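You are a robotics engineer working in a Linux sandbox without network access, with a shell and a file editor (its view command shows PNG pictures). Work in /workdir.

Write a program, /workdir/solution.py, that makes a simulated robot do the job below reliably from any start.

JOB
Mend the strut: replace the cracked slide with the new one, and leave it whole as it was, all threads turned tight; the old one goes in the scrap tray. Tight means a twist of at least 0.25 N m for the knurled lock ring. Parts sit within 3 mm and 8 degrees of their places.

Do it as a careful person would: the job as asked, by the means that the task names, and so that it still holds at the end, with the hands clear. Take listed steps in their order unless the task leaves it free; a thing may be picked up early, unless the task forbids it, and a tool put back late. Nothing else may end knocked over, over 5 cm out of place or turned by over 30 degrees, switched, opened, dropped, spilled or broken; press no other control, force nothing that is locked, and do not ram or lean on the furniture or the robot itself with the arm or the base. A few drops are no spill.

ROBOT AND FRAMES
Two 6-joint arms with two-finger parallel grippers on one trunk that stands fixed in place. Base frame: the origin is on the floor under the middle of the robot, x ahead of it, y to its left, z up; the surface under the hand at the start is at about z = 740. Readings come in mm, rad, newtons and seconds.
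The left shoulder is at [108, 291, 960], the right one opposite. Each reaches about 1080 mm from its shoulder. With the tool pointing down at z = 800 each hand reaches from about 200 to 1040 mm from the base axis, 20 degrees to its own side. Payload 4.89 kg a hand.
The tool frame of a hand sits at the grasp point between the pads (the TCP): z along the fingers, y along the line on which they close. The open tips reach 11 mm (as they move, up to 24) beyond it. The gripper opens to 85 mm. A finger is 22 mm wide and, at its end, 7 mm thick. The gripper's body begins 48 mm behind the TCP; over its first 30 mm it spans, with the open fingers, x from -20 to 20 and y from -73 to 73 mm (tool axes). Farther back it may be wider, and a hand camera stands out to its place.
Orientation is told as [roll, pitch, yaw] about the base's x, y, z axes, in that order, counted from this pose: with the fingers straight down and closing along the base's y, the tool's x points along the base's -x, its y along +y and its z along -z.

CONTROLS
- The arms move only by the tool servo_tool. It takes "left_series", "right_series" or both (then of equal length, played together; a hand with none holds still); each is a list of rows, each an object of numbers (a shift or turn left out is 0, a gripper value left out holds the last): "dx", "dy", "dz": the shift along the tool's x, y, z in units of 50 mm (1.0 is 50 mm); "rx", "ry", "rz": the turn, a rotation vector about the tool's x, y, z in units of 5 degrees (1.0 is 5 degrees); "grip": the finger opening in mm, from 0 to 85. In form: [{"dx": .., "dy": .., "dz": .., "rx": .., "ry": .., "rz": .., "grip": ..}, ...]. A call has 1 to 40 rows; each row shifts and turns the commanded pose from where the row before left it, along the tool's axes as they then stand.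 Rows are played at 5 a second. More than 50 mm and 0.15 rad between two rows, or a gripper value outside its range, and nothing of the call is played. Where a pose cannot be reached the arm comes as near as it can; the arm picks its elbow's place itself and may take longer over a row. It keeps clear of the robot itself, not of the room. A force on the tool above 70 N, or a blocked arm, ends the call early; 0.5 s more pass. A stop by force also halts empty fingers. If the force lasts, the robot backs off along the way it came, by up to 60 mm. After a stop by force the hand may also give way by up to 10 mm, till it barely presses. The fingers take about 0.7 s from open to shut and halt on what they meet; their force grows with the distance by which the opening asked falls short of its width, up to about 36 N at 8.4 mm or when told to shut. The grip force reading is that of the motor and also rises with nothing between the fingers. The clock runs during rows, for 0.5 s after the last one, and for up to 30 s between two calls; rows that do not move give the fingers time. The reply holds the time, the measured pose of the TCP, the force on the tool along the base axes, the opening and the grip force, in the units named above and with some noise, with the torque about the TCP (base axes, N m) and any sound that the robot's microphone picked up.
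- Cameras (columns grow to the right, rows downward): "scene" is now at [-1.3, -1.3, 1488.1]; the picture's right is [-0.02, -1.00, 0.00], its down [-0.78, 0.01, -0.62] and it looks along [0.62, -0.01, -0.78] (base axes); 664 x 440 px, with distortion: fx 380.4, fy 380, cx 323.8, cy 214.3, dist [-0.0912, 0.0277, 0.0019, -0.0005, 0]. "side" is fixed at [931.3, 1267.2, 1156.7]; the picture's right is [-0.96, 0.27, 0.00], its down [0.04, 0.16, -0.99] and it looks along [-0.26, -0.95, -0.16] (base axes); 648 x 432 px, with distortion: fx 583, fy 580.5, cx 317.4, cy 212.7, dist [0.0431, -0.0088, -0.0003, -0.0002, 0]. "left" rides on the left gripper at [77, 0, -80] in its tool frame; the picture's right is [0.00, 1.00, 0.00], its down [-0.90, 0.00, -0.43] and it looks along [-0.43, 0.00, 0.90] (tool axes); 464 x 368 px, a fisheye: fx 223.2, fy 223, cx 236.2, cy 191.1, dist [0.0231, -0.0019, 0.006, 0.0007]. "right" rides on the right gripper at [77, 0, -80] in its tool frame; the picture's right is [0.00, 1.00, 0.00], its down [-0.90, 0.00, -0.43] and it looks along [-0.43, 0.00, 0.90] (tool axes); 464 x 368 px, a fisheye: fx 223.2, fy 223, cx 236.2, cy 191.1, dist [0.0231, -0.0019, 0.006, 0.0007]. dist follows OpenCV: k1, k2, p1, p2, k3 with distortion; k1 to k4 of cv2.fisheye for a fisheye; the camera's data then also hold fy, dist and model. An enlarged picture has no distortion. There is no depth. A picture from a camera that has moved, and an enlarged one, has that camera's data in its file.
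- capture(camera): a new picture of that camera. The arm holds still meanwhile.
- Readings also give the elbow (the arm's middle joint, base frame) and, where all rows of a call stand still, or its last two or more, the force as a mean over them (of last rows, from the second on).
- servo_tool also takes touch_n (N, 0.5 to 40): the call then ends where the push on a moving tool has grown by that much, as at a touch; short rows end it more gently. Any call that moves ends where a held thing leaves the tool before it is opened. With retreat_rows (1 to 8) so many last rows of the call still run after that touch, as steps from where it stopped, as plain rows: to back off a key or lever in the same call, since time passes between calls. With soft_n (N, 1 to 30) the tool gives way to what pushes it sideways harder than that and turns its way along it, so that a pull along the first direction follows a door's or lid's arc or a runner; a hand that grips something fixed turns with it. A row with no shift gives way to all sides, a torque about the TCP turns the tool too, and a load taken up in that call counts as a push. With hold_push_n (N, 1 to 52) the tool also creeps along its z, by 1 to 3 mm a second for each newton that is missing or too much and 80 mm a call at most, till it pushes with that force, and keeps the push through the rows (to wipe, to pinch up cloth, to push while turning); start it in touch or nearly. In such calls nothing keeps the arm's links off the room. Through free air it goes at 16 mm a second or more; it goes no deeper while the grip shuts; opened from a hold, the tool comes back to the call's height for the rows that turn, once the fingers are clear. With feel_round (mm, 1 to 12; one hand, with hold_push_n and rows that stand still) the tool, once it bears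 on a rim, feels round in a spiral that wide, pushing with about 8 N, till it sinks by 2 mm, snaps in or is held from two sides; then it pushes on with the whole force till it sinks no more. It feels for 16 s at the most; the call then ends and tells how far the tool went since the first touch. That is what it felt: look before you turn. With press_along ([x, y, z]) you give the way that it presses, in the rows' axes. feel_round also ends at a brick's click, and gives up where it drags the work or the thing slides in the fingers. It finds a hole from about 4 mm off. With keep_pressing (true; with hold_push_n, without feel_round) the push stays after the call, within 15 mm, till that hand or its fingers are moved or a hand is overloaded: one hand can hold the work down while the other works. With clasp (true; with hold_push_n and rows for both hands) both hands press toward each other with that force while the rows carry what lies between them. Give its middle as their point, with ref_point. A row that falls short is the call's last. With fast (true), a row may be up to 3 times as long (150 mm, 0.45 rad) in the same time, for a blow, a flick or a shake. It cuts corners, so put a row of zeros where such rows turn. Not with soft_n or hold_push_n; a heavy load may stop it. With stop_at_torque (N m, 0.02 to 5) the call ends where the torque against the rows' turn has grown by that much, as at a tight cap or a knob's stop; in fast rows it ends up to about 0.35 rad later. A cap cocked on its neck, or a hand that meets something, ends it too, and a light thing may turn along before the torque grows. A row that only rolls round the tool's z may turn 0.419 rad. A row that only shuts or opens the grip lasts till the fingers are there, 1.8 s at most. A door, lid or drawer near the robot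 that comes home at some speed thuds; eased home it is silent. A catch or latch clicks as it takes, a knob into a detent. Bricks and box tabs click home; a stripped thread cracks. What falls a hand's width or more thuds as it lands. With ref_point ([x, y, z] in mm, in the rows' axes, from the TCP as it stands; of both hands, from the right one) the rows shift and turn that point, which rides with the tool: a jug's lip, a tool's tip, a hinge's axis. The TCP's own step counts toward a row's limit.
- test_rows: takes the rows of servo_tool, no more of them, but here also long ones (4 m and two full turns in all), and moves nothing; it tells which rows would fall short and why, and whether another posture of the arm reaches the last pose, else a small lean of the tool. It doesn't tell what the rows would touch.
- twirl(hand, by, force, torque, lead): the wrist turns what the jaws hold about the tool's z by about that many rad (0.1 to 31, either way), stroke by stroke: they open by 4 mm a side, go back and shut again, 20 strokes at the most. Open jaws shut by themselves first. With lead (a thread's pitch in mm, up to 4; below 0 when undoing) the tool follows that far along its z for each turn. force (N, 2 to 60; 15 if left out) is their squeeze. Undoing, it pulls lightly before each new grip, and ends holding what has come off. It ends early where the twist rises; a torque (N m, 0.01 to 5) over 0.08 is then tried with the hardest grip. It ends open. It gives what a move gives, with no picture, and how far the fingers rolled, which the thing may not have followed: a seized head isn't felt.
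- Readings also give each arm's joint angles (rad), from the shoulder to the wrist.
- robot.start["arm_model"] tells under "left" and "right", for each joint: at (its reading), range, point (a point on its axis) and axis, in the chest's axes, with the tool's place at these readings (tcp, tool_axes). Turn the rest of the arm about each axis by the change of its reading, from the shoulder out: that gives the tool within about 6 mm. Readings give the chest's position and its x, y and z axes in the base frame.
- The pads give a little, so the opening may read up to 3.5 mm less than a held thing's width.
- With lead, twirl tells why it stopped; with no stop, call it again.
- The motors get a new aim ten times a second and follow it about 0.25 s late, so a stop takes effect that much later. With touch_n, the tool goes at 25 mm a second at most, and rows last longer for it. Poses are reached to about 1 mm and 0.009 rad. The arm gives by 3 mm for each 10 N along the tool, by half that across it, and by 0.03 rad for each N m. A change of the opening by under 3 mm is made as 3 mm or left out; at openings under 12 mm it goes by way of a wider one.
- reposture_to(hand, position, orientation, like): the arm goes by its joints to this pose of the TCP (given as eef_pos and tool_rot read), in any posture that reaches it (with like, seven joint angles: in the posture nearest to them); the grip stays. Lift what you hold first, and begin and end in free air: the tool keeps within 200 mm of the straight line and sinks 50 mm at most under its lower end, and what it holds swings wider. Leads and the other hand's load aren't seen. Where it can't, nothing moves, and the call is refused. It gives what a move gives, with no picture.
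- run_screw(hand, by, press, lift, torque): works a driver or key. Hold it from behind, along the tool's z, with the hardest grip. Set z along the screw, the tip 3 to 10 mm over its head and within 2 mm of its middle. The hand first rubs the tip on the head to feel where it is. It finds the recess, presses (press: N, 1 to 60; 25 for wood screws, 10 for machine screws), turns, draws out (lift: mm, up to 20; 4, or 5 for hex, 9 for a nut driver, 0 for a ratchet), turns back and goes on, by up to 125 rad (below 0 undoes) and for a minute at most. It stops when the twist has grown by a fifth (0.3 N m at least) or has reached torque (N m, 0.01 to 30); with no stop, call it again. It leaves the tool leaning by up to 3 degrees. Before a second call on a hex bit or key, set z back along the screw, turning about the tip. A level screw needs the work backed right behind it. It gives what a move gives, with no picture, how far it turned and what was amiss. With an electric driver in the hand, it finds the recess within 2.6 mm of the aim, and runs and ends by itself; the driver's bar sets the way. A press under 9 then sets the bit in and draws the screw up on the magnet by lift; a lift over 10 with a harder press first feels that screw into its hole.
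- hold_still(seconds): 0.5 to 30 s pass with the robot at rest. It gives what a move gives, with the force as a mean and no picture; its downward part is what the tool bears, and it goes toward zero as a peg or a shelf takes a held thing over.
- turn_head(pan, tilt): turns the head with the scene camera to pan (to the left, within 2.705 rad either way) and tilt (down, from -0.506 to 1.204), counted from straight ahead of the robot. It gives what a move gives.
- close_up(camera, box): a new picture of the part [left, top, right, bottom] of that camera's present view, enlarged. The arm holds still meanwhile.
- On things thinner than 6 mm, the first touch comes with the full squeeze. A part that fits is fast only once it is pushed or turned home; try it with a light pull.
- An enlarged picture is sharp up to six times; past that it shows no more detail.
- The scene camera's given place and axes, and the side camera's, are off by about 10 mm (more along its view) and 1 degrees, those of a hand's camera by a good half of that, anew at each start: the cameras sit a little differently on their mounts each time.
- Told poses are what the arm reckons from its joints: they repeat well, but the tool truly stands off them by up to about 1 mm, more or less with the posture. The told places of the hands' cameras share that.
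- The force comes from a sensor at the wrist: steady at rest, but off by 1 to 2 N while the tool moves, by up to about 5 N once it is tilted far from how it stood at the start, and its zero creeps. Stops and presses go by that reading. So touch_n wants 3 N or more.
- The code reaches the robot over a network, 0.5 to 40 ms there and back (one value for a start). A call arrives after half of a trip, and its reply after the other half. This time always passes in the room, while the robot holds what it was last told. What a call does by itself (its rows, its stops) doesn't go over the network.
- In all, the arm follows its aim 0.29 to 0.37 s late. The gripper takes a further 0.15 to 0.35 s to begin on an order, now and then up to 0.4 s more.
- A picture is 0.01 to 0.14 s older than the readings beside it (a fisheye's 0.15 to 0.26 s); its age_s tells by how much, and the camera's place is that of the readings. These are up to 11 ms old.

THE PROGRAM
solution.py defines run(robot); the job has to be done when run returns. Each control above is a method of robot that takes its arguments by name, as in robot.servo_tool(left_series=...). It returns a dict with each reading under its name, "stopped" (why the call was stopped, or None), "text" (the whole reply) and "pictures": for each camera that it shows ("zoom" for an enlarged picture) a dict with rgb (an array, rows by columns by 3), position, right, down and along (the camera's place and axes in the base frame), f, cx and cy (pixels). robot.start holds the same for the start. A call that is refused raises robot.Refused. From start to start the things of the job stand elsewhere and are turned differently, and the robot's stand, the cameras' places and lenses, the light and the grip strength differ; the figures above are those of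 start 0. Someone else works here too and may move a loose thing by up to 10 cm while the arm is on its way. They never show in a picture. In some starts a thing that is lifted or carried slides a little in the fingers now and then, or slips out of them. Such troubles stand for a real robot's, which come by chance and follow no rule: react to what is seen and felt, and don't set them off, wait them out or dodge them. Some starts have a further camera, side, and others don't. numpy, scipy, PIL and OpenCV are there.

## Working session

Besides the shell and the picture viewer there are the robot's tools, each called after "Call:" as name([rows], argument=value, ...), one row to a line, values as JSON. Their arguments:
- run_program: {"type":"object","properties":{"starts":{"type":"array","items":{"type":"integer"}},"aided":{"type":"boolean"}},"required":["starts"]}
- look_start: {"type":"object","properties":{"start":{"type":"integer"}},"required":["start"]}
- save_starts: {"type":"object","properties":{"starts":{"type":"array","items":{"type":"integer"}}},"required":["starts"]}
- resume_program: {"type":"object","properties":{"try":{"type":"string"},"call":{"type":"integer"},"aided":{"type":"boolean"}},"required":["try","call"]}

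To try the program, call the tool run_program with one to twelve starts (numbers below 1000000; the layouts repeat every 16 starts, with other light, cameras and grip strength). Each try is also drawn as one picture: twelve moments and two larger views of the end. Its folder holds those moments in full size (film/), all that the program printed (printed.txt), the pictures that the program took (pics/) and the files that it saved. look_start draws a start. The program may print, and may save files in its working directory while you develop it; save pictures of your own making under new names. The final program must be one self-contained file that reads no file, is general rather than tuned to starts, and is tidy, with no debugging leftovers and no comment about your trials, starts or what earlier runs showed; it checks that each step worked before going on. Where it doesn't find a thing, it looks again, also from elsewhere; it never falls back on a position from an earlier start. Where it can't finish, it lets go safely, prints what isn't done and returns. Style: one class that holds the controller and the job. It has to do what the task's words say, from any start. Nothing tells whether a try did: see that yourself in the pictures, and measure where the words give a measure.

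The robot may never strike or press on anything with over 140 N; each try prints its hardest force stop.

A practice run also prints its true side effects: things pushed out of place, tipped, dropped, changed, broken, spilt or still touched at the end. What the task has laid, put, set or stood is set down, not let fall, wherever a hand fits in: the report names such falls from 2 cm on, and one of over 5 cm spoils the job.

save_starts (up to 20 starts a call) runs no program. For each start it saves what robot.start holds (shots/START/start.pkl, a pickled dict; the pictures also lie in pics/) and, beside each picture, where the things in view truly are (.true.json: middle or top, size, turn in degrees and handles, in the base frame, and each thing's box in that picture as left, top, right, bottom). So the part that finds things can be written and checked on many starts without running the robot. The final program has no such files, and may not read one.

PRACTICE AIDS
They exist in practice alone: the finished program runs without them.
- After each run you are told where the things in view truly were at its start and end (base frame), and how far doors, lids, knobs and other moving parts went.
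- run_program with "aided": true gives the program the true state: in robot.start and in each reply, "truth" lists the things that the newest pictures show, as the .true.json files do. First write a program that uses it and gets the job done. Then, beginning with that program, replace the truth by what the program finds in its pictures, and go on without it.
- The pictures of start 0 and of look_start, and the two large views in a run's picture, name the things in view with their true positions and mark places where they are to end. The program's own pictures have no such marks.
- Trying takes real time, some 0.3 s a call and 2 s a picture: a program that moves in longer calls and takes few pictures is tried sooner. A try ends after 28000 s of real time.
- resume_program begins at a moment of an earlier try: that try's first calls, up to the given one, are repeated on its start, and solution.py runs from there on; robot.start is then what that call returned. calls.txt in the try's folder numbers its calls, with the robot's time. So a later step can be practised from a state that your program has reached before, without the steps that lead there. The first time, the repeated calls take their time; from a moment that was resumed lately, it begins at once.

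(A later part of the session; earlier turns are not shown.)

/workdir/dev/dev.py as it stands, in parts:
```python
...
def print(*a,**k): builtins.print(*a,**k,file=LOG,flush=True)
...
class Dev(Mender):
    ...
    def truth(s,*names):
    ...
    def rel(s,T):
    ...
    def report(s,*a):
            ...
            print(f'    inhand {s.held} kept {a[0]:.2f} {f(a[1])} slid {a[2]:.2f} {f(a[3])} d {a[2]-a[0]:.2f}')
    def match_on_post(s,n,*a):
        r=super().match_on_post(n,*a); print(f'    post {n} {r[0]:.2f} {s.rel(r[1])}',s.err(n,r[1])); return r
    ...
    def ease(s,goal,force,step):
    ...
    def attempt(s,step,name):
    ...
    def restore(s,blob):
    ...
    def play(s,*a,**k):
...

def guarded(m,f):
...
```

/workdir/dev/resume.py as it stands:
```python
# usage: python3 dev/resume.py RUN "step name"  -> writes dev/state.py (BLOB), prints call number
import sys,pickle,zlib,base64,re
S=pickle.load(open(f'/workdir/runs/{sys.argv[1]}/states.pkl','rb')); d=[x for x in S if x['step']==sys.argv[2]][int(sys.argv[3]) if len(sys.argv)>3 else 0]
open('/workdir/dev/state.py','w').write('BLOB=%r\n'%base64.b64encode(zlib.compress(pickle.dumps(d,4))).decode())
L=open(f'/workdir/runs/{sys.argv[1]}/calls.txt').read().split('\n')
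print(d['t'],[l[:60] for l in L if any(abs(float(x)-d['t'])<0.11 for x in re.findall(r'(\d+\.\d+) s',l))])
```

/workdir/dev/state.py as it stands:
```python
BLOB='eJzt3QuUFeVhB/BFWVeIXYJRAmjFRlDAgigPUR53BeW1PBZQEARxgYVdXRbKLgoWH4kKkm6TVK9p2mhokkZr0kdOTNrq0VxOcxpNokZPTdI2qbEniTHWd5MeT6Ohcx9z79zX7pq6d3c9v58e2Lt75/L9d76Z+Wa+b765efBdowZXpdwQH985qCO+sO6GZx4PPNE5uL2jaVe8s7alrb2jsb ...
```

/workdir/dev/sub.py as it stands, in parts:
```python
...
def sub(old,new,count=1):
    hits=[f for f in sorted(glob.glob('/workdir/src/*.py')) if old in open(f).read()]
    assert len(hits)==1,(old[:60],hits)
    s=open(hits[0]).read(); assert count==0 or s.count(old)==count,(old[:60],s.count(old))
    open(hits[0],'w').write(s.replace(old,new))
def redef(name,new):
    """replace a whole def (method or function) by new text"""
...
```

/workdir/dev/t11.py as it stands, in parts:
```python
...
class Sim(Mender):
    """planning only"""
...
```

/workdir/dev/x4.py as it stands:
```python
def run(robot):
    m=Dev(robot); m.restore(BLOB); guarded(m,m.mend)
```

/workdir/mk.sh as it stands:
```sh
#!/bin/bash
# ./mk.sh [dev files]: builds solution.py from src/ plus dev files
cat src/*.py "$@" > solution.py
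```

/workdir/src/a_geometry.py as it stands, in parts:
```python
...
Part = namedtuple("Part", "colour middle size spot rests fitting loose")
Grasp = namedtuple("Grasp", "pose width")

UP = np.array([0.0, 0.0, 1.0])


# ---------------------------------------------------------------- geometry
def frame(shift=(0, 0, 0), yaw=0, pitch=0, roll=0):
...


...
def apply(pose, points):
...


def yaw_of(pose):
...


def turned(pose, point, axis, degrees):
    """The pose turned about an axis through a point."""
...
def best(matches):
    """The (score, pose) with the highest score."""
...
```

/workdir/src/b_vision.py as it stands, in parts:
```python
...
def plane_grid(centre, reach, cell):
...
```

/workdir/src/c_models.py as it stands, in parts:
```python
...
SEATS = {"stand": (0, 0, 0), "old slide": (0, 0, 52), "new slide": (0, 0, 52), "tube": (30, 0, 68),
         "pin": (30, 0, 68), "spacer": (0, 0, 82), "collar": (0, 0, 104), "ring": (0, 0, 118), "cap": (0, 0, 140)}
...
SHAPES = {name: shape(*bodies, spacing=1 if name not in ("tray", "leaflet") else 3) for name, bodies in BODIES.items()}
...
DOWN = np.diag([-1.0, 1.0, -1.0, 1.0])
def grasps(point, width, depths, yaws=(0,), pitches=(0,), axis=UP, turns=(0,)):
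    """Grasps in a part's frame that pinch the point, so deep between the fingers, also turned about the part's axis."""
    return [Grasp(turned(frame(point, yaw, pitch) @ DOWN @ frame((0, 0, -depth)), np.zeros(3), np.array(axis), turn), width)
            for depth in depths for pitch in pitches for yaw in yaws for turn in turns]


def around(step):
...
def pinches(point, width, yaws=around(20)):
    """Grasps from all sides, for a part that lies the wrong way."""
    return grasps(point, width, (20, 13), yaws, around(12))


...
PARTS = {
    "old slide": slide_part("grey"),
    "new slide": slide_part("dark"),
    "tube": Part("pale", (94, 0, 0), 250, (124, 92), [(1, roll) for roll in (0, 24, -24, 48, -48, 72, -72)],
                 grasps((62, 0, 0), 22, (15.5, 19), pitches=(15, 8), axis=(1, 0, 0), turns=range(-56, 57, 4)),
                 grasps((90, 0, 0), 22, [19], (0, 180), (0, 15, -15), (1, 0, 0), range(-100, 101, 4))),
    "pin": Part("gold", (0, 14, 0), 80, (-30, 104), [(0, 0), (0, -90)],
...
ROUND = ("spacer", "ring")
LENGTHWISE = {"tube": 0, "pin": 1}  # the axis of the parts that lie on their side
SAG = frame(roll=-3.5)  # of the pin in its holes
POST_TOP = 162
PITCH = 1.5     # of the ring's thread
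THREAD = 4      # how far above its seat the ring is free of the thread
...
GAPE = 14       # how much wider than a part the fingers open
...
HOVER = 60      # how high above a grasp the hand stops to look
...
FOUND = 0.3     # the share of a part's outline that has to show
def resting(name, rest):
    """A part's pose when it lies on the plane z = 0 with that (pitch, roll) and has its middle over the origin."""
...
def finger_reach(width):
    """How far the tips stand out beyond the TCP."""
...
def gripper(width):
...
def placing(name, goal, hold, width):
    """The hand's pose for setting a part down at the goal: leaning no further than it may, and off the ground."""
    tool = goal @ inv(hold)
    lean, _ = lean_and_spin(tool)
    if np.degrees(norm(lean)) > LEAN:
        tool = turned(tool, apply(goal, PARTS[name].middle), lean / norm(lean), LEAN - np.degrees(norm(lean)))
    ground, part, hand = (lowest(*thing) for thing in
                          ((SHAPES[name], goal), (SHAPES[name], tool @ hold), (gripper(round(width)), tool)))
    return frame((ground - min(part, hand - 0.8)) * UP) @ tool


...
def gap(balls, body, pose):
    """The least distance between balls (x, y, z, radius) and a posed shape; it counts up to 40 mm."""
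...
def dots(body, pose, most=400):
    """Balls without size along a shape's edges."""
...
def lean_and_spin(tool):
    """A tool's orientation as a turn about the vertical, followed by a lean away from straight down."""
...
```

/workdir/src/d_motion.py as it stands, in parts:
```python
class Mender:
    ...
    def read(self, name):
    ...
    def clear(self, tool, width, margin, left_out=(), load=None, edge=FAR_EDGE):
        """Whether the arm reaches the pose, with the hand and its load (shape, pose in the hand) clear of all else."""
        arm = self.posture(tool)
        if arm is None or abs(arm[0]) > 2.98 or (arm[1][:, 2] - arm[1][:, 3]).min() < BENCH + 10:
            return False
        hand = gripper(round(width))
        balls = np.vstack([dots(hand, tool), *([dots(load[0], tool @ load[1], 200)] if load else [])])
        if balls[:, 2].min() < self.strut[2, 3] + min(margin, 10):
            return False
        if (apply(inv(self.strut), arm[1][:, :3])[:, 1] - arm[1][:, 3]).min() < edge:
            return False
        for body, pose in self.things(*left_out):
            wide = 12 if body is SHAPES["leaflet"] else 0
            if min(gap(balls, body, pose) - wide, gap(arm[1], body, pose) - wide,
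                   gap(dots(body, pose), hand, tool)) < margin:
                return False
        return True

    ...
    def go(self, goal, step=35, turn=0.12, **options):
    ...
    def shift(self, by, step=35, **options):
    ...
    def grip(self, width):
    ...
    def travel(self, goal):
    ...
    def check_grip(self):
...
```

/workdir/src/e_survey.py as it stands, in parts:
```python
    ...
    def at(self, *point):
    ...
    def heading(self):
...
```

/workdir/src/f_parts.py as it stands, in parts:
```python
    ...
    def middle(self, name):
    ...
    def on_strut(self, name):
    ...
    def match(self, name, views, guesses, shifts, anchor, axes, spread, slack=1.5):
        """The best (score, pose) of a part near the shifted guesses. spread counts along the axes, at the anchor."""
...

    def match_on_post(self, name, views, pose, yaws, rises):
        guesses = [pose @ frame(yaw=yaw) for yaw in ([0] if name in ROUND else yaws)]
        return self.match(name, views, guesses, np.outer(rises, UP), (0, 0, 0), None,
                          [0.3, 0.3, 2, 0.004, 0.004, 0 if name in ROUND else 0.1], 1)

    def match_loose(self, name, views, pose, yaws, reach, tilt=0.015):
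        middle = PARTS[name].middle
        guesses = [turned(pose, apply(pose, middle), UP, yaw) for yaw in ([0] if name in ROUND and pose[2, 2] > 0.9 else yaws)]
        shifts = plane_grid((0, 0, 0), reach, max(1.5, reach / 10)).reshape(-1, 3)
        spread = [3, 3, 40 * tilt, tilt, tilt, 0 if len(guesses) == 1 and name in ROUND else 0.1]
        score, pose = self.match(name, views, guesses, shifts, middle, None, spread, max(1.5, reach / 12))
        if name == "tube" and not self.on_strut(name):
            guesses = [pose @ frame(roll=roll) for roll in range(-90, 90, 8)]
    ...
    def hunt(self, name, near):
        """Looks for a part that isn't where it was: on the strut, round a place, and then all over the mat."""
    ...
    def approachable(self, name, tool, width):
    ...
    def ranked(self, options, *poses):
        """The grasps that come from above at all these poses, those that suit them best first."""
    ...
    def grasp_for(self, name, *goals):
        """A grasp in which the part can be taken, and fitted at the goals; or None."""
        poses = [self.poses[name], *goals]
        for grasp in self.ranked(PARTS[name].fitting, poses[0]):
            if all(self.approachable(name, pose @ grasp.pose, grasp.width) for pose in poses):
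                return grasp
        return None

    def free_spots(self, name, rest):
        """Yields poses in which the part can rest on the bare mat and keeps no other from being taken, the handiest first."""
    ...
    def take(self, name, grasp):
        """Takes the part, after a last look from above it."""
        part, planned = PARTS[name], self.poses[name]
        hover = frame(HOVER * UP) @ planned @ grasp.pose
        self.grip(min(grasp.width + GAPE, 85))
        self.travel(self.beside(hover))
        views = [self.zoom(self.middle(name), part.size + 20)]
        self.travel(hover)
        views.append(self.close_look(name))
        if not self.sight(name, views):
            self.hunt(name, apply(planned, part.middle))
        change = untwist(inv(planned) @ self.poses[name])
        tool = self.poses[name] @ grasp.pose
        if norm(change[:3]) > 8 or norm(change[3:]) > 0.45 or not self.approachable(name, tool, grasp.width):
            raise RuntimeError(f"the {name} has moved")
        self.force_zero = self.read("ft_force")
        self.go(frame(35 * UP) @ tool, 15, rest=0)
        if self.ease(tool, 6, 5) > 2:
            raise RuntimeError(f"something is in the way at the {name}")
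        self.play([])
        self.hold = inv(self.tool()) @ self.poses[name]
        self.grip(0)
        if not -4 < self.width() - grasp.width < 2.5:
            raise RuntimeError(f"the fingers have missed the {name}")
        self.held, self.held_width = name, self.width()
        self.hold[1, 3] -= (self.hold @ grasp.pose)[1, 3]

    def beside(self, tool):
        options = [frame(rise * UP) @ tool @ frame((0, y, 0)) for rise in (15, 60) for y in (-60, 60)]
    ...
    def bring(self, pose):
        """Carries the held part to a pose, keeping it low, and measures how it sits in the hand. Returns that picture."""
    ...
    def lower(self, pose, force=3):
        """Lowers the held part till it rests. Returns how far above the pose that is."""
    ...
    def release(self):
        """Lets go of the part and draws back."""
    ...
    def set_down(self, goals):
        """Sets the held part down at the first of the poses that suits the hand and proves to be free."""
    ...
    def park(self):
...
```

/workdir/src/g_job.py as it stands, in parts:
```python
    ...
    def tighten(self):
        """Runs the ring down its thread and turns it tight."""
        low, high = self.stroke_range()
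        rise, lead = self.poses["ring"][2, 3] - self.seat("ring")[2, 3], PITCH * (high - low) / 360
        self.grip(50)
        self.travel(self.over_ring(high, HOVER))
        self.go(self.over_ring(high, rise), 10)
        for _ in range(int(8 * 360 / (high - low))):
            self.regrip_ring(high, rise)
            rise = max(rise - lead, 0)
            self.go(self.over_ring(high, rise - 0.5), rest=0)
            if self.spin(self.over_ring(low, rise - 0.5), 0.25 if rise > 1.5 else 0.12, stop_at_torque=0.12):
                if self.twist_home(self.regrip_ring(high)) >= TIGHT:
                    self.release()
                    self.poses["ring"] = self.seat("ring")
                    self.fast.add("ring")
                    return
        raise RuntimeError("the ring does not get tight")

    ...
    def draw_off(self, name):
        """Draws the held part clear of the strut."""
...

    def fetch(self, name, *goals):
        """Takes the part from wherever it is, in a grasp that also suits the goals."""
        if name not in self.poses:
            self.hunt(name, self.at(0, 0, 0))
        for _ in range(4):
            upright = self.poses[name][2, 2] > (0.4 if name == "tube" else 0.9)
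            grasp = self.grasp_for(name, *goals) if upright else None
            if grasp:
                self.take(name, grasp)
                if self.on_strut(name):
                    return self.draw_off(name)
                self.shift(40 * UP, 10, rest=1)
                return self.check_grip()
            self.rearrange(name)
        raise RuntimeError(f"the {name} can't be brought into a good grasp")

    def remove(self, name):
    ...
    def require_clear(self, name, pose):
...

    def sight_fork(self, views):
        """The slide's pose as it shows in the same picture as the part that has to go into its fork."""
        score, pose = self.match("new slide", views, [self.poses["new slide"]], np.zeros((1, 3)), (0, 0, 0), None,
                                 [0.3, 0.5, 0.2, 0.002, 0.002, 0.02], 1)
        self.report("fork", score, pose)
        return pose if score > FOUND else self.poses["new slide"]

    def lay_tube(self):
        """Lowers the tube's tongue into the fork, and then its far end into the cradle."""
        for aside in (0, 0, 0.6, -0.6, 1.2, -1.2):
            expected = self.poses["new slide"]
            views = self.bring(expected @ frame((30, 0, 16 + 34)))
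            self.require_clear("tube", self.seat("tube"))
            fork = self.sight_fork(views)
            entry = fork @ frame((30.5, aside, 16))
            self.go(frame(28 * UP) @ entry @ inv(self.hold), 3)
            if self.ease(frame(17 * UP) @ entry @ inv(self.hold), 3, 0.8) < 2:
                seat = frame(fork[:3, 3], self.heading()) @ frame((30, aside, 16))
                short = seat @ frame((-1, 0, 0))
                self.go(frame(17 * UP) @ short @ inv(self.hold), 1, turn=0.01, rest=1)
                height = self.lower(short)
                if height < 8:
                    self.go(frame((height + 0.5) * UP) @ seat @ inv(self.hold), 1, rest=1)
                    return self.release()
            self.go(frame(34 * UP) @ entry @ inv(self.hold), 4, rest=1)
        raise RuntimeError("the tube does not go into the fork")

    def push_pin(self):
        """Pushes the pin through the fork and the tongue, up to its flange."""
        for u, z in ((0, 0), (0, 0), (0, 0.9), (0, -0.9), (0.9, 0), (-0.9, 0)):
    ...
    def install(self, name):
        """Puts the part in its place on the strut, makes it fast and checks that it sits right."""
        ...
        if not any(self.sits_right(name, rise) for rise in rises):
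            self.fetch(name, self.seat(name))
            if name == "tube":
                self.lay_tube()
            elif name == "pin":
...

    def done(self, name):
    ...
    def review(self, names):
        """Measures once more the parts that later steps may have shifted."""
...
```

```bash
cd /workdir && cat > /tmp/p.py <<'E'
exec(open('dev/sub.py').read())
redef('match_on_post','''
    def match_on_post(self, name, views, pose, yaws, rises):
        """The best (score, pose) of a part on the post: so much higher than the pose, or right on its seat."""
        spread = np.array([0.3, 0.3, 2, 0.004, 0.004, 0 if name in ROUND else 0.1])
        guesses = [pose @ frame(yaw=yaw) for yaw in ([0] if name in ROUND else yaws)]
        score, pose = self.match(name, views, guesses, np.outer(rises, UP), (0, 0, 0), None, spread, 1)
        rise = (pose - self.seat(name))[2, 3]
        if abs(rise) < 3.5:
            seated = self.match(name, views, [frame(-rise * UP) @ pose], STILL, (0, 0, 0), None, spread * [1, 1, 0.1, 1, 1, 1], 1)
            return best([seated, (score - 0.08, pose)])
        return score, pose
''')
sub('UP = np.array([0.0, 0.0, 1.0])\n','UP = np.array([0.0, 0.0, 1.0])\nSTILL = np.zeros((1, 3))  # a list of shifts that moves nothing\n')
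for f in glob.glob('src/*.py'):
    s=open(f).read(); s=s.replace('np.zeros((1, 3)), ','STILL, '); open(f,'w').write(s)
redef('sight_fork','''
    def sight_fork(self, views):
        """The slide's pose as it shows in the same picture as the part that has to go into its fork."""
        pose = frame(self.at(*SEATS["new slide"]), yaw_of(self.poses["new slide"]))
        pose[:2, 3] = self.poses["new slide"][:2, 3]
        score, seen = self.match("new slide", views, [pose @ frame(yaw=yaw) for yaw in range(-12, 13, 2)],
                                 plane_grid((0, 0, 0), 1, 1).reshape(-1, 3), (0, 0, 0), None, [0.3, 0.5, 0.2, 0.002, 0.002, 0.02], 0.7)
        self.report("fork", score, seen)
        self.poses["new slide"] = seen if score > FOUND else pose
        return self.poses["new slide"]
''')
redef('lay_tube','''
    def lay_tube(self):
        """Slides the tube's tongue into the fork from its open end, and then lowers the tube into the cradle."""
        entry = frame((29, 0, 29), pitch=-4)
        for aside in (0, 0, 0.6, -0.6, 1.2, -1.2, 1.8, -1.8):
            views = self.bring(self.poses["new slide"] @ frame((35, 0, 0)) @ entry)
            self.require_clear("tube", self.seat("tube"))
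            fork = self.sight_fork(views) @ frame((0, aside, 0))
            outside, inside = (fork @ frame((back, 0, 0)) @ entry @ inv(self.hold) for back in (31, 0))
            self.go(outside, 3)
            if self.ease(inside, 4, 1.5) < 4:
                seat = frame(fork[:3, 3], self.heading()) @ frame((30, 0, 16))
                short = seat @ frame((-1, 0, 0))
                self.go(frame(14 * UP) @ short @ inv(self.hold), 1, turn=0.015, rest=1)
                height = self.lower(short)
                if height < 8:
                    self.go(frame((height + 0.5) * UP) @ seat @ inv(self.hold), 1, rest=1)
                    return self.release()
                self.shift(25 * UP, 4, rest=1)
            self.go(outside, 4, rest=1)
        raise RuntimeError("the tube does not go into the fork")
''')
sub('''    "tube": Part("pale", (94, 0, 0), 250, (124, 92), [(1, roll) for roll in (0, 24, -24, 48, -48, 72, -72)],
                 grasps((62, 0, 0), 22, (15.5, 19), pitches=(15, 8), axis=(1, 0, 0), turns=range(-56, 57, 4)),
                 grasps((90, 0, 0), 22, [19], (0, 180), (0, 15, -15), (1, 0, 0), range(-100, 101, 4))),''',
'''    "tube": Part("pale", (94, 0, 0), 250, (124, 92), [(1, 0)],
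                 grasps((62, 0, 0), 22, (15.5, 17.5, 19), pitches=(15, 8), axis=(1, 0, 0), turns=(0, 4, -4, 8, -8, 12, -12)),
                 grasps((90, 0, 0), 22, (15.5, 19), (0, 180), (0, 15, -15), (1, 0, 0), range(-100, 101, 8))),''')
sub('''    tool = goal @ inv(hold)
    lean, _ = lean_and_spin(tool)
''','''    tool = goal @ inv(hold)
    if name == "tube":
        level = np.cross(goal[:3, 0], UP)
        tool = turned(tool, goal[:3, 3], goal[:3, 0], np.degrees(np.arctan(tool[2, 1] / (tool[:3, 1] @ level))))
    lean, _ = lean_and_spin(tool)
''')
sub('''        for grasp in self.ranked(PARTS[name].fitting, poses[0]):''','''        for grasp in self.ranked(PARTS[name].fitting, poses[-1]):''')
sub('''        """Takes the part, after a last look from above it."""''','''        """Takes the part after a last look from above it; returns False if that shows that the grasp won't do."""''')
sub('''            raise RuntimeError(f"the {name} has moved")
''','''            return False
''')
sub('''        self.hold[1, 3] -= (self.hold @ grasp.pose)[1, 3]
''','''        self.hold[1, 3] -= (self.hold @ grasp.pose)[1, 3]
        return True
''')
redef('rearrange','''
    def roll_tube(self):
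        """Rolls the tube under the shut fingertips, so that its tongue stands upright. Returns False if they can't get at it."""
        pose = self.poses["tube"]
        roll = np.clip(np.arctan2(pose[2, 1], pose[2, 2]), -1, 1)
        across = frame(yaw=yaw_of(pose))[:3, 1] * 24 * roll
        top = apply(pose, (70, 0, 0)) + (11 + finger_reach(0)) * UP - across / 4
        for yaw in (90, -90, 0, 180):
            tool = frame(top, yaw_of(pose) + yaw) @ DOWN
            if abs(roll) > 0.2 and all(self.clear(frame(by) @ tool, 0, 4, ["tube"]) for by in (HOVER * UP, 0 * UP, across)):
                self.grip(0)
                self.travel(frame(20 * UP) @ tool)
                self.force_zero = self.read("ft_force")
                self.ease(frame(-4 * UP) @ tool, 3, 1.5)
                self.shift(across, 1.5)
                self.shift(30 * UP, 3)
                self.grip(50)
                self.poses["tube"] = frame(across / 2) @ pose @ frame(roll=-np.degrees(roll))
                self.review(["tube"])
                return True
        return False

    def rearrange(self, name):
        """Takes a part that lies awkwardly and sets it down the right way up, or nearer to that."""
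        part, pose = PARTS[name], self.poses[name]
        if name == "tube" and self.middle(name)[2] < self.strut[2, 3] + 17 and self.roll_tube():
            return
        present = np.argmax([resting(name, rest)[2, :3] @ pose[2, :3] for rest in part.rests])
        for rest in part.rests[:present + 1]:
            spots = list(islice(self.free_spots(name, rest), 80))
            for grasp in self.ranked(part.loose, pose, *[resting(name, rest)] * (name != "tube")):
                tool, hold = pose @ grasp.pose, inv(grasp.pose)
                if (self.approachable(name, tool, grasp.width)
                        and gap(dots(SHAPES[name], pose), gripper(round(grasp.width + GAPE)), tool) > 2
                        and any(self.approachable(name, placing(name, spot, hold, grasp.width), grasp.width) for spot in spots)):
                    if self.take(name, grasp):
                        self.shift(35 * UP, 10)
                        self.set_down(spots)
                    return
        raise RuntimeError(f"the {name} lies where the fingers can't take it")
''')
redef('fetch','''
    def fetch(self, name, *goals):
        """Takes the part from wherever it is, in a grasp that also suits the goals."""
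        if name not in self.poses:
            self.hunt(name, self.at(0, 0, 0))
        for _ in range(8):
            grasp = self.grasp_for(name, *goals) if self.poses[name][2, 2] > 0.9 else None
            if grasp is None:
                self.rearrange(name)
            elif self.take(name, grasp):
                if self.on_strut(name):
                    return self.draw_off(name)
                self.shift(40 * UP, 10, rest=1)
                return self.check_grip()
        raise RuntimeError(f"the {name} can't be brought into a good grasp")
''')
sub('''                        self.release()
                        self.poses[name] = goal
''','''                        self.release()
                        if name != "tube":
                            self.poses[name] = goal
''')
E
python3 /tmp/p.py; cat > /tmp/q.py <<'E'
exec(open('dev/t11.py').read().split("if __name__")[0])
m=Sim('026_start6','install tube',1)
print(m.rel(m.poses['tube']))
for roll in (0,5,12,16,20,24,30):
    m.poses['tube']=m.strut@frame((124,92,0))@resting('tube',(1,0))@frame(roll=roll)
    g=m.grasp_for('tube',m.seat('tube')); print(roll,g and (m.rel(m.seat('tube')@g.pose@DOWN),inv(g.pose)[:3,3].round(1)))
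for g in PARTS['tube'].loose[::37]:
    t=placing('tube',m.strut@frame((124,92,0))@resting('tube',(1,0)),inv(g.pose),22); print(m.rel(t@DOWN),m.rel(t@inv(g.pose)))
E
python3 /tmp/q.py; python3 dev/resume.py 026_start6 "install tube"; ./mk.sh dev/dev.py dev/state.py dev/x4.py
```

```text
[30.7 89.7 15.1] [-0.2  1.1 12.7]
0 ('[94.2 -0.  83.3] [0. 8. 0.]', array([61.4,  0. , 24.1]))
5 ('[94.2 -0.  83.3] [0. 8. 0.]', array([61.4,  0. , 24.1]))
12 ('[94.2  1.1 83.3] [-0.6  8.  -4. ]', array([61.4, -0. , 24.1]))
16 ('[96.5  1.2 84.9] [-1.1 15.  -4.1]', array([59.9, -0. , 33.5]))
20 ('[96.9  1.3 86.3] [-1.1 15.  -4.1]', array([59.9, -0. , 35. ]))
24 ('[96.9  2.6 86.2] [-2.1 14.9 -8.3]', array([59.9, -0. , 35. ]))
30 ('[94.6  3.9 86.4] [ -1.7   7.8 -12.1]', array([61.4, -0. , 27.6]))
[117.7  92.   88.5] [-180.    37.9    0. ] [198.2  92.1 131.6] [-180.    37.9  100. ]
[120.3  92.   28.5] [180.  -1.   0.] [30.  92.  14.6] [ 0.  1. 12.]
[124.3  92.   27.9] [-0. 16. -0.] [30.  92.  14.6] [  0.   1. -76.]
[116.3  92.   28. ] [  0. -14.  -0.] [30.  92.  14.6] [ 0.  1. 44.]
[124.3  92.   27.9] [180. -16.   0.] [30.  92.  14.6] [ -0.   1. -44.]
[120.3  92.   32. ] [180.  -1.   0.] [30.  92.  14.6] [ 0.  1. 76.]
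[125.2  92.   31.3] [-0. 16. -0.] [30.  92.  14.6] [  0.   1. -12.]
[114.8  92.1 109.4] [  0.  -37.9  -0. ] [180.7  92.1 166.2] [-180.    52.9  -99.9]
[125.2  92.   31.3] [180. -16.   0.] [30.  92.  14.6] [ 0.  1. 20.]
407.7 ['212 407.7 s servo_tool', '213 407.7 s close_up']
```

```bash
cd /workdir && cat > /tmp/p.py <<'E'
exec(open('dev/sub.py').read())
sub('''        level = np.cross(goal[:3, 0], UP)
        tool = turned(tool, goal[:3, 3], goal[:3, 0], np.degrees(np.arctan(tool[2, 1] / (tool[:3, 1] @ level))))
''','''        slant = np.arctan2(tool[:3, 2] @ np.cross(goal[:3, 0], UP), -tool[2, 2])
        tool = turned(tool, goal[:3, 3], goal[:3, 0], np.degrees(slant))
''')
sub('''    return [Grasp(turned(frame(point, yaw, pitch) @ DOWN @ frame((0, 0, -depth)), np.zeros(3), np.array(axis), turn), width)
            for depth in depths for pitch in pitches for yaw in yaws for turn in turns]''','''    return [Grasp(turned(frame(point, yaw, pitch) @ DOWN @ frame((0, 0, -depth)), np.zeros(3), np.array(axis), turn), width)
            for pitch in pitches for depth in depths for yaw in yaws for turn in turns]''')
sub('''    return grasps(point, width, (20, 13), yaws, around(12))''','''    return [grasp for depth in (20, 13) for grasp in grasps(point, width, [depth], yaws, around(12))]''')
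sub('''pitches=(15, 8), axis=(1, 0, 0), turns=(0, 4, -4, 8, -8, 12, -12)),''','''pitches=(15, 21, 8), axis=(1, 0, 0), turns=(0, 4, -4, 8, -8, 12, -12)),''')
sub('''        entry = frame((29, 0, 29), pitch=-4)
''','')
sub('''self.bring(self.poses["new slide"] @ frame((35, 0, 0)) @ entry)''','''self.bring(self.poses["new slide"] @ frame((35, 0, 0)) @ ENTRY)''')
sub('''@ frame((back, 0, 0)) @ entry @''','''@ frame((back, 0, 0)) @ ENTRY @''')
sub('''SAG = frame(roll=-3.5)  # of the pin in its holes
''','''SAG = frame(roll=-3.5)  # of the pin in its holes
ENTRY = frame((29, 0, 29), pitch=-4)  # of the tube in the slide's frame: the tongue in the fork, the far end still high
''')
sub('''            self.fetch(name, self.seat(name))
''','''            before = [self.seat("new slide") @ frame((37, 0, 0)) @ ENTRY] if name == "tube" else []
            self.fetch(name, *before, self.seat(name))
''')
E
python3 /tmp/p.py; sed -i "s/m.grasp_for('tube',m.seat('tube'))/m.grasp_for('tube',m.seat('new slide') @ frame((37, 0, 0)) @ ENTRY,m.seat('tube'))/" /tmp/q.py; python3 /tmp/q.py | cut -c1-70
cat > dev/x6.py <<'E'
def run(robot):
    m=Dev(robot); m.restore(BLOB)
    def f():
        for k,roll in enumerate((None,50,-70,88,None,None)):
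            if roll is not None:
                m.review(['tube']); P=m.poses['tube']; m.poses['tube']=P@frame(roll=-roll); m.roll_tube(); m.truth('tube')
            m.attempt(m.install,'tube'); m.truth('tube','new slide'); print('DONE',m.done('tube'))
            m.attempt(m.remove,'tube')
    guarded(m,f)
E
./mk.sh dev/dev.py dev/state.py dev/x6.py
```

```text
[30.7 89.7 15.1] [-0.2  1.1 12.7]
0 ('[96.  0. 83.] [-0. 15.  0.]', array([59.9,  0. , 31.5]))
5 ('[96.  0. 83.] [-0. 15.  0.]', array([59.9,  0. , 31.5]))
12 ('[96.5  0.  84.9] [-0. 15.  0.]', array([59.9,  0. , 33.5]))
16 ('[96.9  0.  86.4] [-0. 15.  0.]', array([59.9,  0. , 35. ]))
20 ('[96.9  1.3 86.3] [-1.1 15.  -4.1]', array([59.9, -0. , 35. ]))
24 ('[96.9  2.6 86.2] [-2.1 14.9 -8.3]', array([59.9, -0. , 35. ]))
30 ('[94.6  3.9 86.4] [ -1.7   7.8 -12.1]', array([61.4, -0. , 27.6]))
[120.3  92.   28.5] [ 0.  1. -0.] [30.  92.  14.6] [  0.   1. 100.]
[120.3  92.   28.5] [180.  -1.   0.] [30.  92.  14.6] [ 0.  1. 12.]
[120.3  92.   32. ] [ 0.  1. -0.] [30.  92.  14.6] [  0.   1. -76.]
[124.3  92.   27.9] [ 0.  16.   0.1] [30.  92.  14.6] [ 0.   1.  44.1]
[116.3  92.   28. ] [180.   14.   -0.1] [30.  92.  14.6] [  0.    1.  
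[115.4  92.1  31.5] [-179.9   14.     0.3] [30.  92.  14.6] [-0.   1. 
[116.3  92.   28.1] [ -0. -14.   0.] [30.  92.  14.6] [ -0.   1. -12.]
[124.3  92.1  27.9] [179.9 -16.    0.3] [30.  92.  14.6] [   0.     1.
[125.2  92.   31.3] [-180.   -16.    -0.1] [30.  92.  14.6] [ 0.  1. 2
```

Call:
resume_program(try="026_start6", call=213, aided=true)

```text
start 6: the program ran to its end; ended at 1173 s after 421 calls; force stops 0; side effects: none; picture: runs/027_start6/film.png
truly, at the start (base frame, mm): new slide middle [773.0, 666.0, 755.0], turned -138.0 degrees; brace tube middle [777.0, 431.0, 808.0], turned -135.0 degrees; brace pin middle [703.0, 372.0, 808.0], turned -135.0 degrees; spacer sleeve middle [689.0, 343.0, 833.0], turned -135.0 degrees; strap collar middle [682.0, 336.0, 851.0], turned -135.0 degrees; knurled lock ring middle [689.0, 343.0, 866.0], turned -135.0 degrees; eye cap middle [689.0, 343.0, 907.0], turned -135.0 degrees; cracked slide middle [699.0, 353.0, 807.0], turned -135.0 degrees; scrap tray top [607.0, 189.0, 744.0], turned -145.0 degrees; set screw box middle [679.0, -57.0, 762.0], turned -138.0 degrees; scrap tray middle [607.0, 189.0, 755.0], turned -145.0 degrees
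truly, at the end (base frame, mm): new slide middle [698.0, 352.0, 807.0], turned -135.0 degrees; brace tube middle [714.0, 494.0, 753.0], turned -135.0 degrees; brace pin middle [598.0, 393.0, 747.0], turned -135.0 degrees; spacer sleeve middle [554.0, 350.0, 751.0], turned -135.0 degrees; strap collar middle [660.0, 529.0, 747.0], turned -135.0 degrees; knurled lock ring middle [611.0, 480.0, 748.0], turned -27.0 degrees; eye cap middle [533.0, 413.0, 767.0], turned -135.0 degrees; cracked slide middle [606.0, 188.0, 759.0], turned -135.0 degrees; scrap tray top [607.0, 189.0, 744.0], turned -145.0 degrees; strut leaflet middle [945.0, 298.0, 873.0], turned -139.0 degrees; scrap tray middle [607.0, 189.0, 755.0], turned -145.0 degrees
```

```bash
cd /workdir && grep -v "inhand" runs/027_start6/log.txt | cut -c1-115 | uniq | awk '/remove tube/{skip=1;next} /install tube/{skip=0} {print}' | sed 's/    loose tube/ lt/; s/\[ */[/g; s/  */ /g' | head -120
```

```text
== 408s install tube
 lt 0.57 [30.8 89.6 15. ] [-0.2 0.8 12.9] err [0. -1.5 0.8] -0 tilt 12
 lt 0.57 [30.6 89.4 13.5] [-0.2 0.2 10.5] err [-0.2 -1.6 0.3] -0 tilt 12
 fork 0.55 [0.3 1. 52. ] [-2. 0.1 -0. ]
444.5 ease f3 short 2.7: p [97. 1. 85.4] [-0.4 15.4 -1.8] F [-0.7 0.6 0.6] Mz 0.01 w 22.0 
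 lt 0.69 [30.3 1.6 68. ] [-0.3 0. -0.2] err [-0.1 -1.2 0. ] -0 tilt 0
 lt 0.69 [30.2 1.7 68.1] [-0.3 -0.1 -0.1] err [-0.2 -1.2 0.3] -0 tilt 0
 T tube [124.4 2.4 67.9] 0.2 0
 T new slide [12.7 2. 67.1] 2.2 1
DONE True
 lt 0.71 [30.5 1.8 67.6] [-0.4 -0.5 -0.1] err [0.1 -1.2 0.5] -1 tilt 0
 lt 0.71 [30.5 1.8 67.6] [-0.4 -0.5 0. ] err [0.1 -1.2 0.5] -1 tilt 0
474.4 ease f3 short 5.8: p [97.8 92.2 31.4] [-0. 17.2 0.1] F [-1.8 1.1 0.2] Mz 0.07 w 22.0 
 lt 0.52 [30.7 93.1 15.7] [-0.1 0.8 -0.9] err [0.6 -1.3 1.4] -0 tilt 2
499.8 ease f3 short 1.7: p [99.8 98.4 47.6] [89.6 0. 0.1] F [0.2 -0.1 -0. ] Mz 0.0 w 0.0 
 lt 0.54 [30.8 96.7 15.3] [-0.4 0.8 -12.6] err [0.8 -0.9 1.1] -1 tilt 15
 T tube [124.1 97.1 12.9] 0.2 15
== 518s install tube
 lt 0.53 [30.8 97. 12. ] [-0.9 -1. -9.8] err [0.7 -1.5 0.9] -1 tilt 15
 fork 0.54 [-0.8 0.9 52. ] [1.9 0.1 -0. ]
543.8 ease f4 short 26.3: p [121. 4.4 102.8] [2.1 12.1 0.8] F [0.1 0.6 -1.1] Mz 0.01 w 22.0 
 fork 0.6 [-1.2 -0.6 52. ] [3.8 0.1 -0. ]
551.9 ease f4 short 26.7: p [120.8 7.2 102.7] [4.4 12.2 0.8] F [-0.5 0.6 -1.3] Mz 0.01 w 22.0 
 fork 0.57 [-1.2 -0.5 52. ] [3.3 0.1 -0. ]
568.9 ease f3 short 4.9: p [96. -0.1 86.1] [0.6 16. 0.7] F [-1.6 1. -0.3] Mz -0.07 w 21.6 
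 lt 0.67 [29. -0.3 68.1] [0.2 -0.4 0.3] err [0.1 -1. 0.8] -0 tilt 0
 lt 0.67 [27.3 -0.4 68.5] [0.2 0.1 0.2] err [-1.7 -0.9 0.4] 0 tilt 0
 T tube [123. 0.9 67.9] 0.2 0
 T new slide [12.7 0.6 67.1] 0.2 2
DONE True
 lt 0.68 [29.1 -0.5 68. ] [0.1 -0.5 0.5] err [0.1 -1.2 0.9] -0 tilt 0
 lt 0.68 [29.1 -0.5 68.1] [0.2 -0.1 0.2] err [0.1 -1.1 0.4] 0 tilt 0
598.6 ease f3 short 5.4: p [97.4 92.1 32.1] [0.1 17.1 -0. ] F [-1.8 1. -0.3] Mz 0.05 w 22.0 
 lt 0.53 [31.4 94.3 15.4] [0.2 0.9 -10.6] err [1.3 -0.9 1.1] 0 tilt 10
623.9 ease f3 short 1.9: p [100.6 88.5 47.5] [90.1 0.2 0.2] F [-0.6 0.1 0.1] Mz 0.02 w 0.0 
 lt 0.51 [31.3 97.3 13.8] [-0.6 0.6 -4.2] err [1.3 -0.7 -0.1] -1 tilt 15
 T tube [124.1 97.1 12.9] 0.2 15
== 642s install tube
 lt 0.53 [31.2 96.1 12.3] [-0.3 -0.3 -12. ] err [1.1 -1.4 -0.1] -0 tilt 15
 lt 0.53 [30.7 96.6 11.4] [-0.6 -1. -10.2] err [0.7 -1.4 0.2] -1 tilt 15
 fork 0.64 [-1.3 -0.4 52. ] [-0.7 0.1 -0. ]
672.7 ease f4 short 26.7: p [120.7 -2.2 103.8] [-0.3 11.6 0.4] F [0.1 0.4 -2. ] Mz 0.0 w 22.0 
 fork 0.53 [-1.3 0.8 52. ] [-2.5 0.1 -0. ]
689.9 ease f3 short 3.6: p [96.3 -1.5 85.9] [1.8 15.4 6.8] F [-1.7 0.1 0. ] Mz -0.05 w 22.0 
 lt 0.68 [29.2 0.6 68.3] [0. -0.2 0.1] err [0.2 -1.7 0.7] -0 tilt 0
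 lt 0.68 [29.2 0.6 68.3] [0.1 -0.1 0.1] err [0.2 -1.6 0.6] -0 tilt 0
 T tube [123. 2.4 67.9] 0.2 0
 T new slide [12. 1.3 67.1] 1.2 1
DONE True
 lt 0.68 [29.3 1. 68.3] [-0.1 -0.3 0.2] err [0.3 -1.4 0.9] -0 tilt 0
 lt 0.68 [29.3 1. 68.3] [-0. -0.1 0.1] err [0.3 -1.4 0.5] -0 tilt 0
719.8 ease f3 short 2.9: p [97.3 91.6 30.2] [-0. 17.1 -0. ] F [-1.5 0.5 -1.6] Mz 0.0 w 22.0 
 lt 0.54 [30.2 94.7 13.2] [-0.1 0.3 -11.6] err [0.9 -1.9 -0.2] -0 tilt 12
745.4 ease f3 short 3.4: p [100.1 100.1 47.4] [89.7 0.2 0.2] F [-0.6 0.6 -0.6] Mz 0.01 w 0.0 
 lt 0.52 [30.2 96.1 13.1] [-0.4 0. -11.1] err [0.9 -0.9 0.2] -1 tilt 15
 T tube [123.4 96.4 12.9] 0.2 15
== 764s install tube
 lt 0.56 [30.4 96.8 12.6] [-1. -0.6 -9.7] err [1. -1.2 0.7] -1 tilt 15
 fork 0.59 [-0.9 -0.5 52. ] [3.6 0.1 -0. ]
798.4 ease f3 short 4.6: p [95.8 -1.7 84.5] [1.3 15.6 5.2] F [-1.5 0.5 0.1] Mz 0.01 w 21.6 
 lt 0.69 [29.6 -0.3 68.5] [-0.2 -0.3 0.2] err [0.6 -1.5 1.1] -0 tilt 0
 lt 0.69 [29.6 -0.3 68.6] [-0.1 0.1 0.2] err [0.6 -1.4 0.4] -0 tilt 0
 T tube [123. 0.9 67.9] 0.2 0
 T new slide [13.4 1.3 67.1] 0.2 2
DONE True
 lt 0.64 [27.5 -0.2 68.1] [-0.1 -0.1 0.4] err [-1.5 -1.3 0.4] -0 tilt 0
 lt 0.69 [29.7 -0.2 67.9] [-0.1 -0.2 0.2] err [0.7 -1.3 0.4] -0 tilt 0
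828.9 ease f3 short 1.5: p [97.5 91.8 28.2] [0.2 16.7 -0.2] F [-1.8 0.6 -0.4] Mz 0.01 w 22.0 
== 832s install tube
 lt 0.51 [31.6 95.2 11.3] [-0.5 -0. -9. ] err [0.8 -1.9 -1.5] -1 tilt 12
 lt 0.55 [31.5 95.4 12.8] [-0.6 0.2 -7.7] err [0.7 -1.9 -0.4] -1 tilt 12
 fork 0.55 [-1.2 -1.9 52. ] [3.4 0.1 -0. ]
857.6 ease f4 short 26.5: p [120.8 5.4 104.2] [4.1 12. 0.9] F [-0.3 0.6 -1.3] Mz 0.02 w 22.0 
 fork 0.55 [-1.3 -0.5 52. ] [1.4 0.1 -0. ]
865.5 ease f4 short 26.3: p [120.9 2.5 104.6] [1.7 11.8 0.8] F [0.2 1.1 -2. ] Mz 0.04 w 22.0 
 fork 0.6 [-1.1 -2.1 52. ] [3.5 0.1 -0. ]
882.5 ease f3 short 6.5: p [96.4 -3.4 89.2] [2.1 16.3 6.8] F [-2.1 0.7 -0.7] Mz -0.02 w 22.0 
 lt 0.64 [28. -1.4 68.6] [0.1 -1.1 0.4] err [-1.7 -1.4 2.4] -0 tilt 0
 lt 0.67 [29.8 -1.4 68.3] [0.4 -0. 0.2] err [0.1 -0.9 0.4] 0 tilt 0
 T tube [123.7 0.2 67.9] 0.2 0
 T new slide [12.7 0.6 67.1] -1.8 2
DONE True
 lt 0.68 [29.9 -1.2 68. ] [0.3 -0.4 0.3] err [0.2 -1. 0.6] 0 tilt 0
 lt 0.67 [29.9 -1.2 68. ] [0.3 -0.2 0.2] err [0.2 -0.9 0.4] 0 tilt 0
911.5 ease f3 short 10.2: p [97.2 91.7 34.6] [-0.1 15.5 -0. ] F [-1.8 0.8 0.5] Mz 0.01 w 21.6 
922.1 ease f3 short 4.1: p [97.4 91.8 28.4] [0.1 15.6 -0.2] F [-1.8 1.2 0.1] Mz 0.05 w 21.6 
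== 926s install tube
 lt 0.59 [31.1 102.3 14.8] [-0.7 0.9 -45.1] err [1. -1.5 0.4] 0 tilt 44
941.7 ease f3 short 2.8: p [101.2 105.9 47.7] [89.3 -0.1 0.2] F [-0.3 0.1 0.2] Mz 0.0 w 0.0 
 lt 0.51 [31.2 102.6 14.1] [-0.6 0.5 -46.2] err [1.1 -1.2 0.4] 0 tilt 45
974.2 ease f3 short 2.7: p [101.5 106.8 47.4] [89.2 0. -0. ] F [-0.3 0.3 0.1] Mz 0.0 w 0.0 
 lt 0.49 [31.3 102.7 14.2] [-0.7 0.5 -45.9] err [1.2 -1.1 0.4] 0 tilt 45
1007.2 ease f3 short 2.8: p [101.1 106.2 47.6] [89.2 0. 0. ] F [-0.7 -0.3 0.3] Mz 0.0 w 0.0 
 lt 0.51 [31.8 102.6 13.8] [-0.6 0.5 -46.5] err [1. -0.4 0.1] 0 tilt 45
1039.8 ease f3 short 3.2: p [101.9 106.3 47.6] [89.3 -0.1 -0. ] F [-0.3 -0.3 -0.4] Mz 0.0 w 0.0 
 lt 0.51 [32.1 102.4 13.1] [-0.6 0.3 -46.7] err [0.7 -1.3 -0.3] 0 tilt 45
1072.6 ease f3 short 3.7: p [101.9 107.1 47.7] [89.2 0.2 0.2] F [-0.4 0.1 -0.1] Mz 0.01 w 0.0 
 lt 0.53 [32. 94.8 14. ] [0. 0.4 -13.1] err [0.5 -0.8 0.4] -0 tilt 16
 lt 0.53 [32. 95.6 12.8] [-0.6 -0.5 -10.8] err [0.5 -1. 0.6] -1 tilt 16
 fork 0.58 [-1.2 -0.6 52. ] [-0.4 0.1 -0. ]
1115.1 ease f4 short 26.8: p [121.5 -1.9 103.2] [0.2 11.9 1.1] F [-0.2 0.6 -2. ] Mz 0.03 w 22.0 
 fork 0.57 [-1.1 0.8 52. ] [-2.4 0.1 -0. ]
1122.8 ease f4 short 27.0: p [121.6 -5.4 104. ] [-1.8 12.4 1.2] F [-0.7 0.6 -2. ] Mz -0.01 w 22.0 
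 fork 0.57 [-1.3 -0.6 52. ] [-1.2 0.1 -0. ]
1139.8 ease f3 short 4.2: p [96.6 -0.5 86.2] [0.4 16.3 1.3] F [-1. 1. -0.1] Mz 0.03 w 22.0 
 lt 0.70 [28.9 -0.3 68. ] [0.1 -0.4 -0. ] err [-0.1 -1.1 0.7] -0 tilt 0
 lt 0.70 [28.8 -0.3 67.9] [0.1 -0.2 0.2] err [-0.2 -1.1 0.3] -0 tilt 0
 T tube [123. 0.9 67.9] 0.2 0
 T new slide [12.7 0.6 67.1] 0.2 2
DONE True
 lt 0.66 [26.8 -0.3 67.8] [0.1 -0.3 0.2] err [-2.2 -1.1 0.4] -0 tilt 0
 lt 0.71 [28.7 -0.3 67.5] [0.1 -0.4 0.2] err [-0.3 -1.1 0.3] -0 tilt 0
1169.4 ease f3 short 5.4: p [96.8 91.8 30.1] [-0. 16.9 -0. ] F [-1.2 0.6 -2. ] Mz 0.0 w 22.0 
cpu 50.189143921 t 1173.0
```

```bash
cd /workdir && cat > /tmp/p.py <<'E'
exec(open('dev/sub.py').read())
sub('''                self.shift(across, 1.5)
''','''                self.play([], rest=3, hold_push_n=6)
                self.shift(across, 1.2, hold_push_n=6)
''')
sub('''for aside in (0, 0, 0.6, -0.6, 1.2, -1.2, 1.8, -1.8):''','''for aside in (0, 0.5, -0.5, 0, 1, -1, 0.5, -0.5, 1.6, -1.6):''')
E
python3 /tmp/p.py
cat > dev/x6.py <<'E'
def run(robot):
    m=Dev(robot); m.restore(BLOB)
    def f():
        m.review(['tube'])
        for roll in (55,55,-55):
            P=m.poses['tube']; m.poses['tube']=frame(P[:3,3],yaw_of(P))@frame(roll=-roll); m.roll_tube(); m.truth('tube')
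            if roll!=55 or abs(m.poses['tube'][2,2])<0.5: m.attempt(m.fetch,'tube'); m.park()
            m.review(['tube'])
        P=m.poses['tube']; m.poses['tube']=frame(P[:3,3],yaw_of(P))@frame(roll=55); m.roll_tube(); m.truth('tube')
        m.attempt(m.install,'tube'); m.truth('tube','new slide'); print('DONE',m.done('tube'))
        m.attempt(m.install,'pin'); m.truth('tube','new slide','pin'); print('DONE',m.done('pin'))
    guarded(m,f)
E
./mk.sh dev/dev.py dev/state.py dev/x6.py
```

```text
(no output)
```

Call:
resume_program(try="026_start6", call=213, aided=true)

```text
start 6: the program ran to its end; ended at 753 s after 149 calls; force stops 0; side effects: none; picture: runs/028_start6/film.png
truly, at the start (base frame, mm): new slide middle [773.0, 666.0, 755.0], turned -138.0 degrees; brace tube middle [777.0, 431.0, 808.0], turned -135.0 degrees; brace pin middle [703.0, 372.0, 808.0], turned -135.0 degrees; spacer sleeve middle [689.0, 343.0, 833.0], turned -135.0 degrees; strap collar middle [682.0, 336.0, 851.0], turned -135.0 degrees; knurled lock ring middle [689.0, 343.0, 866.0], turned -135.0 degrees; eye cap middle [689.0, 343.0, 907.0], turned -135.0 degrees; cracked slide middle [699.0, 353.0, 807.0], turned -135.0 degrees; scrap tray top [607.0, 189.0, 744.0], turned -145.0 degrees; set screw box middle [679.0, -57.0, 762.0], turned -138.0 degrees; scrap tray middle [607.0, 189.0, 755.0], turned -145.0 degrees
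truly, at the end (base frame, mm): new slide middle [700.0, 352.0, 807.0], turned -137.0 degrees; brace tube middle [778.0, 430.0, 808.0], turned -135.0 degrees; brace pin middle [704.0, 371.0, 808.0], turned -134.0 degrees; spacer sleeve middle [554.0, 350.0, 751.0], turned -135.0 degrees; strap collar middle [660.0, 529.0, 747.0], turned -135.0 degrees; knurled lock ring middle [611.0, 480.0, 748.0], turned -27.0 degrees; eye cap middle [533.0, 413.0, 767.0], turned -135.0 degrees; cracked slide middle [606.0, 188.0, 759.0], turned -135.0 degrees; scrap tray top [607.0, 189.0, 744.0], turned -145.0 degrees; strut leaflet middle [945.0, 298.0, 873.0], turned -139.0 degrees; scrap tray middle [607.0, 189.0, 755.0], turned -145.0 degrees
```

```bash
cd /workdir && grep -v "inhand" runs/028_start6/log.txt | cut -c1-115 | uniq | sed 's/    loose tube/ lt/; s/\[ */[/g; s/  */ /g' | head -70
```

```text
 lt 0.48 [31.1 89.8 14.7] [0.2 1. 12.2] err [0.3 -0.6 0.2] 0 tilt 12
429.9 ease f3 short 1.6: p [101.8 95.3 47.4] [90.1 -0.1 -0.1] F [-0.3 -0.3 0. ] Mz 0.0 w 0.0 
 lt 0.49 [31.5 60.7 11.1] [0.2 -0.3 -1.7] err [0.7 -15.5 -1.3] -1 tilt 75
 T tube [124.8 76.6 12.9] 1.2 75
 lt 0.49 [31. 61.4 11.2] [-0. -0.3 1.4] err [0.2 -15.2 -1.2] -1 tilt 75
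474.2 ease f3 short 5.3: p [101. 67.6 47.6] [89.9 -0.1 0.1] F [-0.3 0.1 0.2] Mz -0.01 w 0.0 
 lt 0.60 [31.4 65.2 12.8] [0.3 0.1 -41.2] err [0.5 -1. -0.2] 0 tilt 135
 T tube [124.9 66.7 12.9] 0.2 135
 lt 0.62 [31.3 65.5 13.6] [0.2 0.4 -47. ] err [0.5 -0.8 0.1] 0 tilt 135
519.5 ease f3 short 2.7: p [101.4 60.3 47.5] [90.3 0.3 -0. ] F [-0.4 0.4 -0.1] Mz 0.0 w 0.0 
 lt 0.57 [31.5 82.5 14.6] [-0.9 0.6 79.2] err [1.4 -0.5 0.8] -0 tilt 68
 T tube [124.1 81.5 12.9] -0.8 68
== 540s fetch tube
555.2 ease f3 short 2.5: p [102. 75.2 47.7] [88.9 0.2 0.2] F [-0.3 0.4 0. ] Mz 0.01 w 0.0 
 lt 0.47 [32. 95.5 13.9] [-1.8 0.5 15.5] err [1.1 -1. 0.2] 0 tilt 15
 lt 0.54 [31.6 95.1 14.9] [-1.9 0.7 16.2] err [0.7 -1.6 0.9] -0 tilt 15
601.8 ease f3 short 1.9: p [97.6 92. 29. ] [0.2 16.3 0.2] F [-1.6 0.8 1.1] Mz 0.01 w 21.6 
 lt 0.49 [31.8 92.8 13.9] [0.2 1.1 11.2] err [1. -0.4 -0.9] 0 tilt 10
627.2 ease f3 short 2.4: p [102.4 86.4 47.5] [90.4 -0.1 0.1] F [-0.2 0.2 -0.3] Mz 0.02 w 0.0 
 lt 0.47 [32.1 106.8 13.4] [-0.9 0.2 -46.2] err [1.3 -1. 0.2] -0 tilt 45
 T tube [124.7 106.3 12.9] -0.8 45
== 648s install tube
662.1 ease f3 short 3.1: p [102.1 109.8 47.5] [88.8 0. -0. ] F [-0.4 0.3 0. ] Mz 0.01 w 0.0 
 lt 0.51 [32.2 97.9 13.5] [-0.2 0.3 -11.7] err [0.7 -0.8 0.2] -0 tilt 12
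 lt 0.55 [32. 98.4 12.9] [-0.5 -0.3 -9.3] err [0.5 -0.9 0.6] -1 tilt 12
 fork 0.56 [0.1 0.3 52. ] [-0.7 0.1 -0. ]
715.2 ease f3 short 4.4: p [96.3 -2.2 84.6] [2.4 15.9 8.3] F [-1.8 0.6 0.2] Mz 0.0 w 21.6 
 lt 0.70 [30.1 0.9 67.3] [-0.4 -0.9 0.4] err [0.4 -1.3 0.9] -1 tilt 0
 lt 0.69 [30.1 1. 67.3] [-0.3 -0.5 0.5] err [0.4 -1.2 0.1] -0 tilt 0
 T tube [123.7 1.6 67.9] 0.2 0
 T new slide [13.4 1.3 67.1] 1.2 0
DONE True
== 722s install pin
 loose pin 0.70 [-29.5 90. 8.4] [0. -0.1 0.3] err [0.6 -0.2 1.4] -0 tilt 90
 fork 0.83 [0.1 0.2 52. ] [1. 0.1 -0. ]
 loose pin 0.59 [30.2 -0.9 68.2] [1. -0.6 -1.7] err [0.4 -0.8 -0.1] -0 tilt 94
 loose pin 0.59 [30.2 -1.1 67.8] [1. -0.7 -1.5] err [0.4 -1. -0.5] -0 tilt 94
 T tube [123.7 0.2 67.9] 0.2 1
 T new slide [13.4 -0.1 67.1] -1.8 1
 T pin [29.6 10.6 68. ] 1.2 94
DONE True
cpu 17.780216829 t 753.2
```

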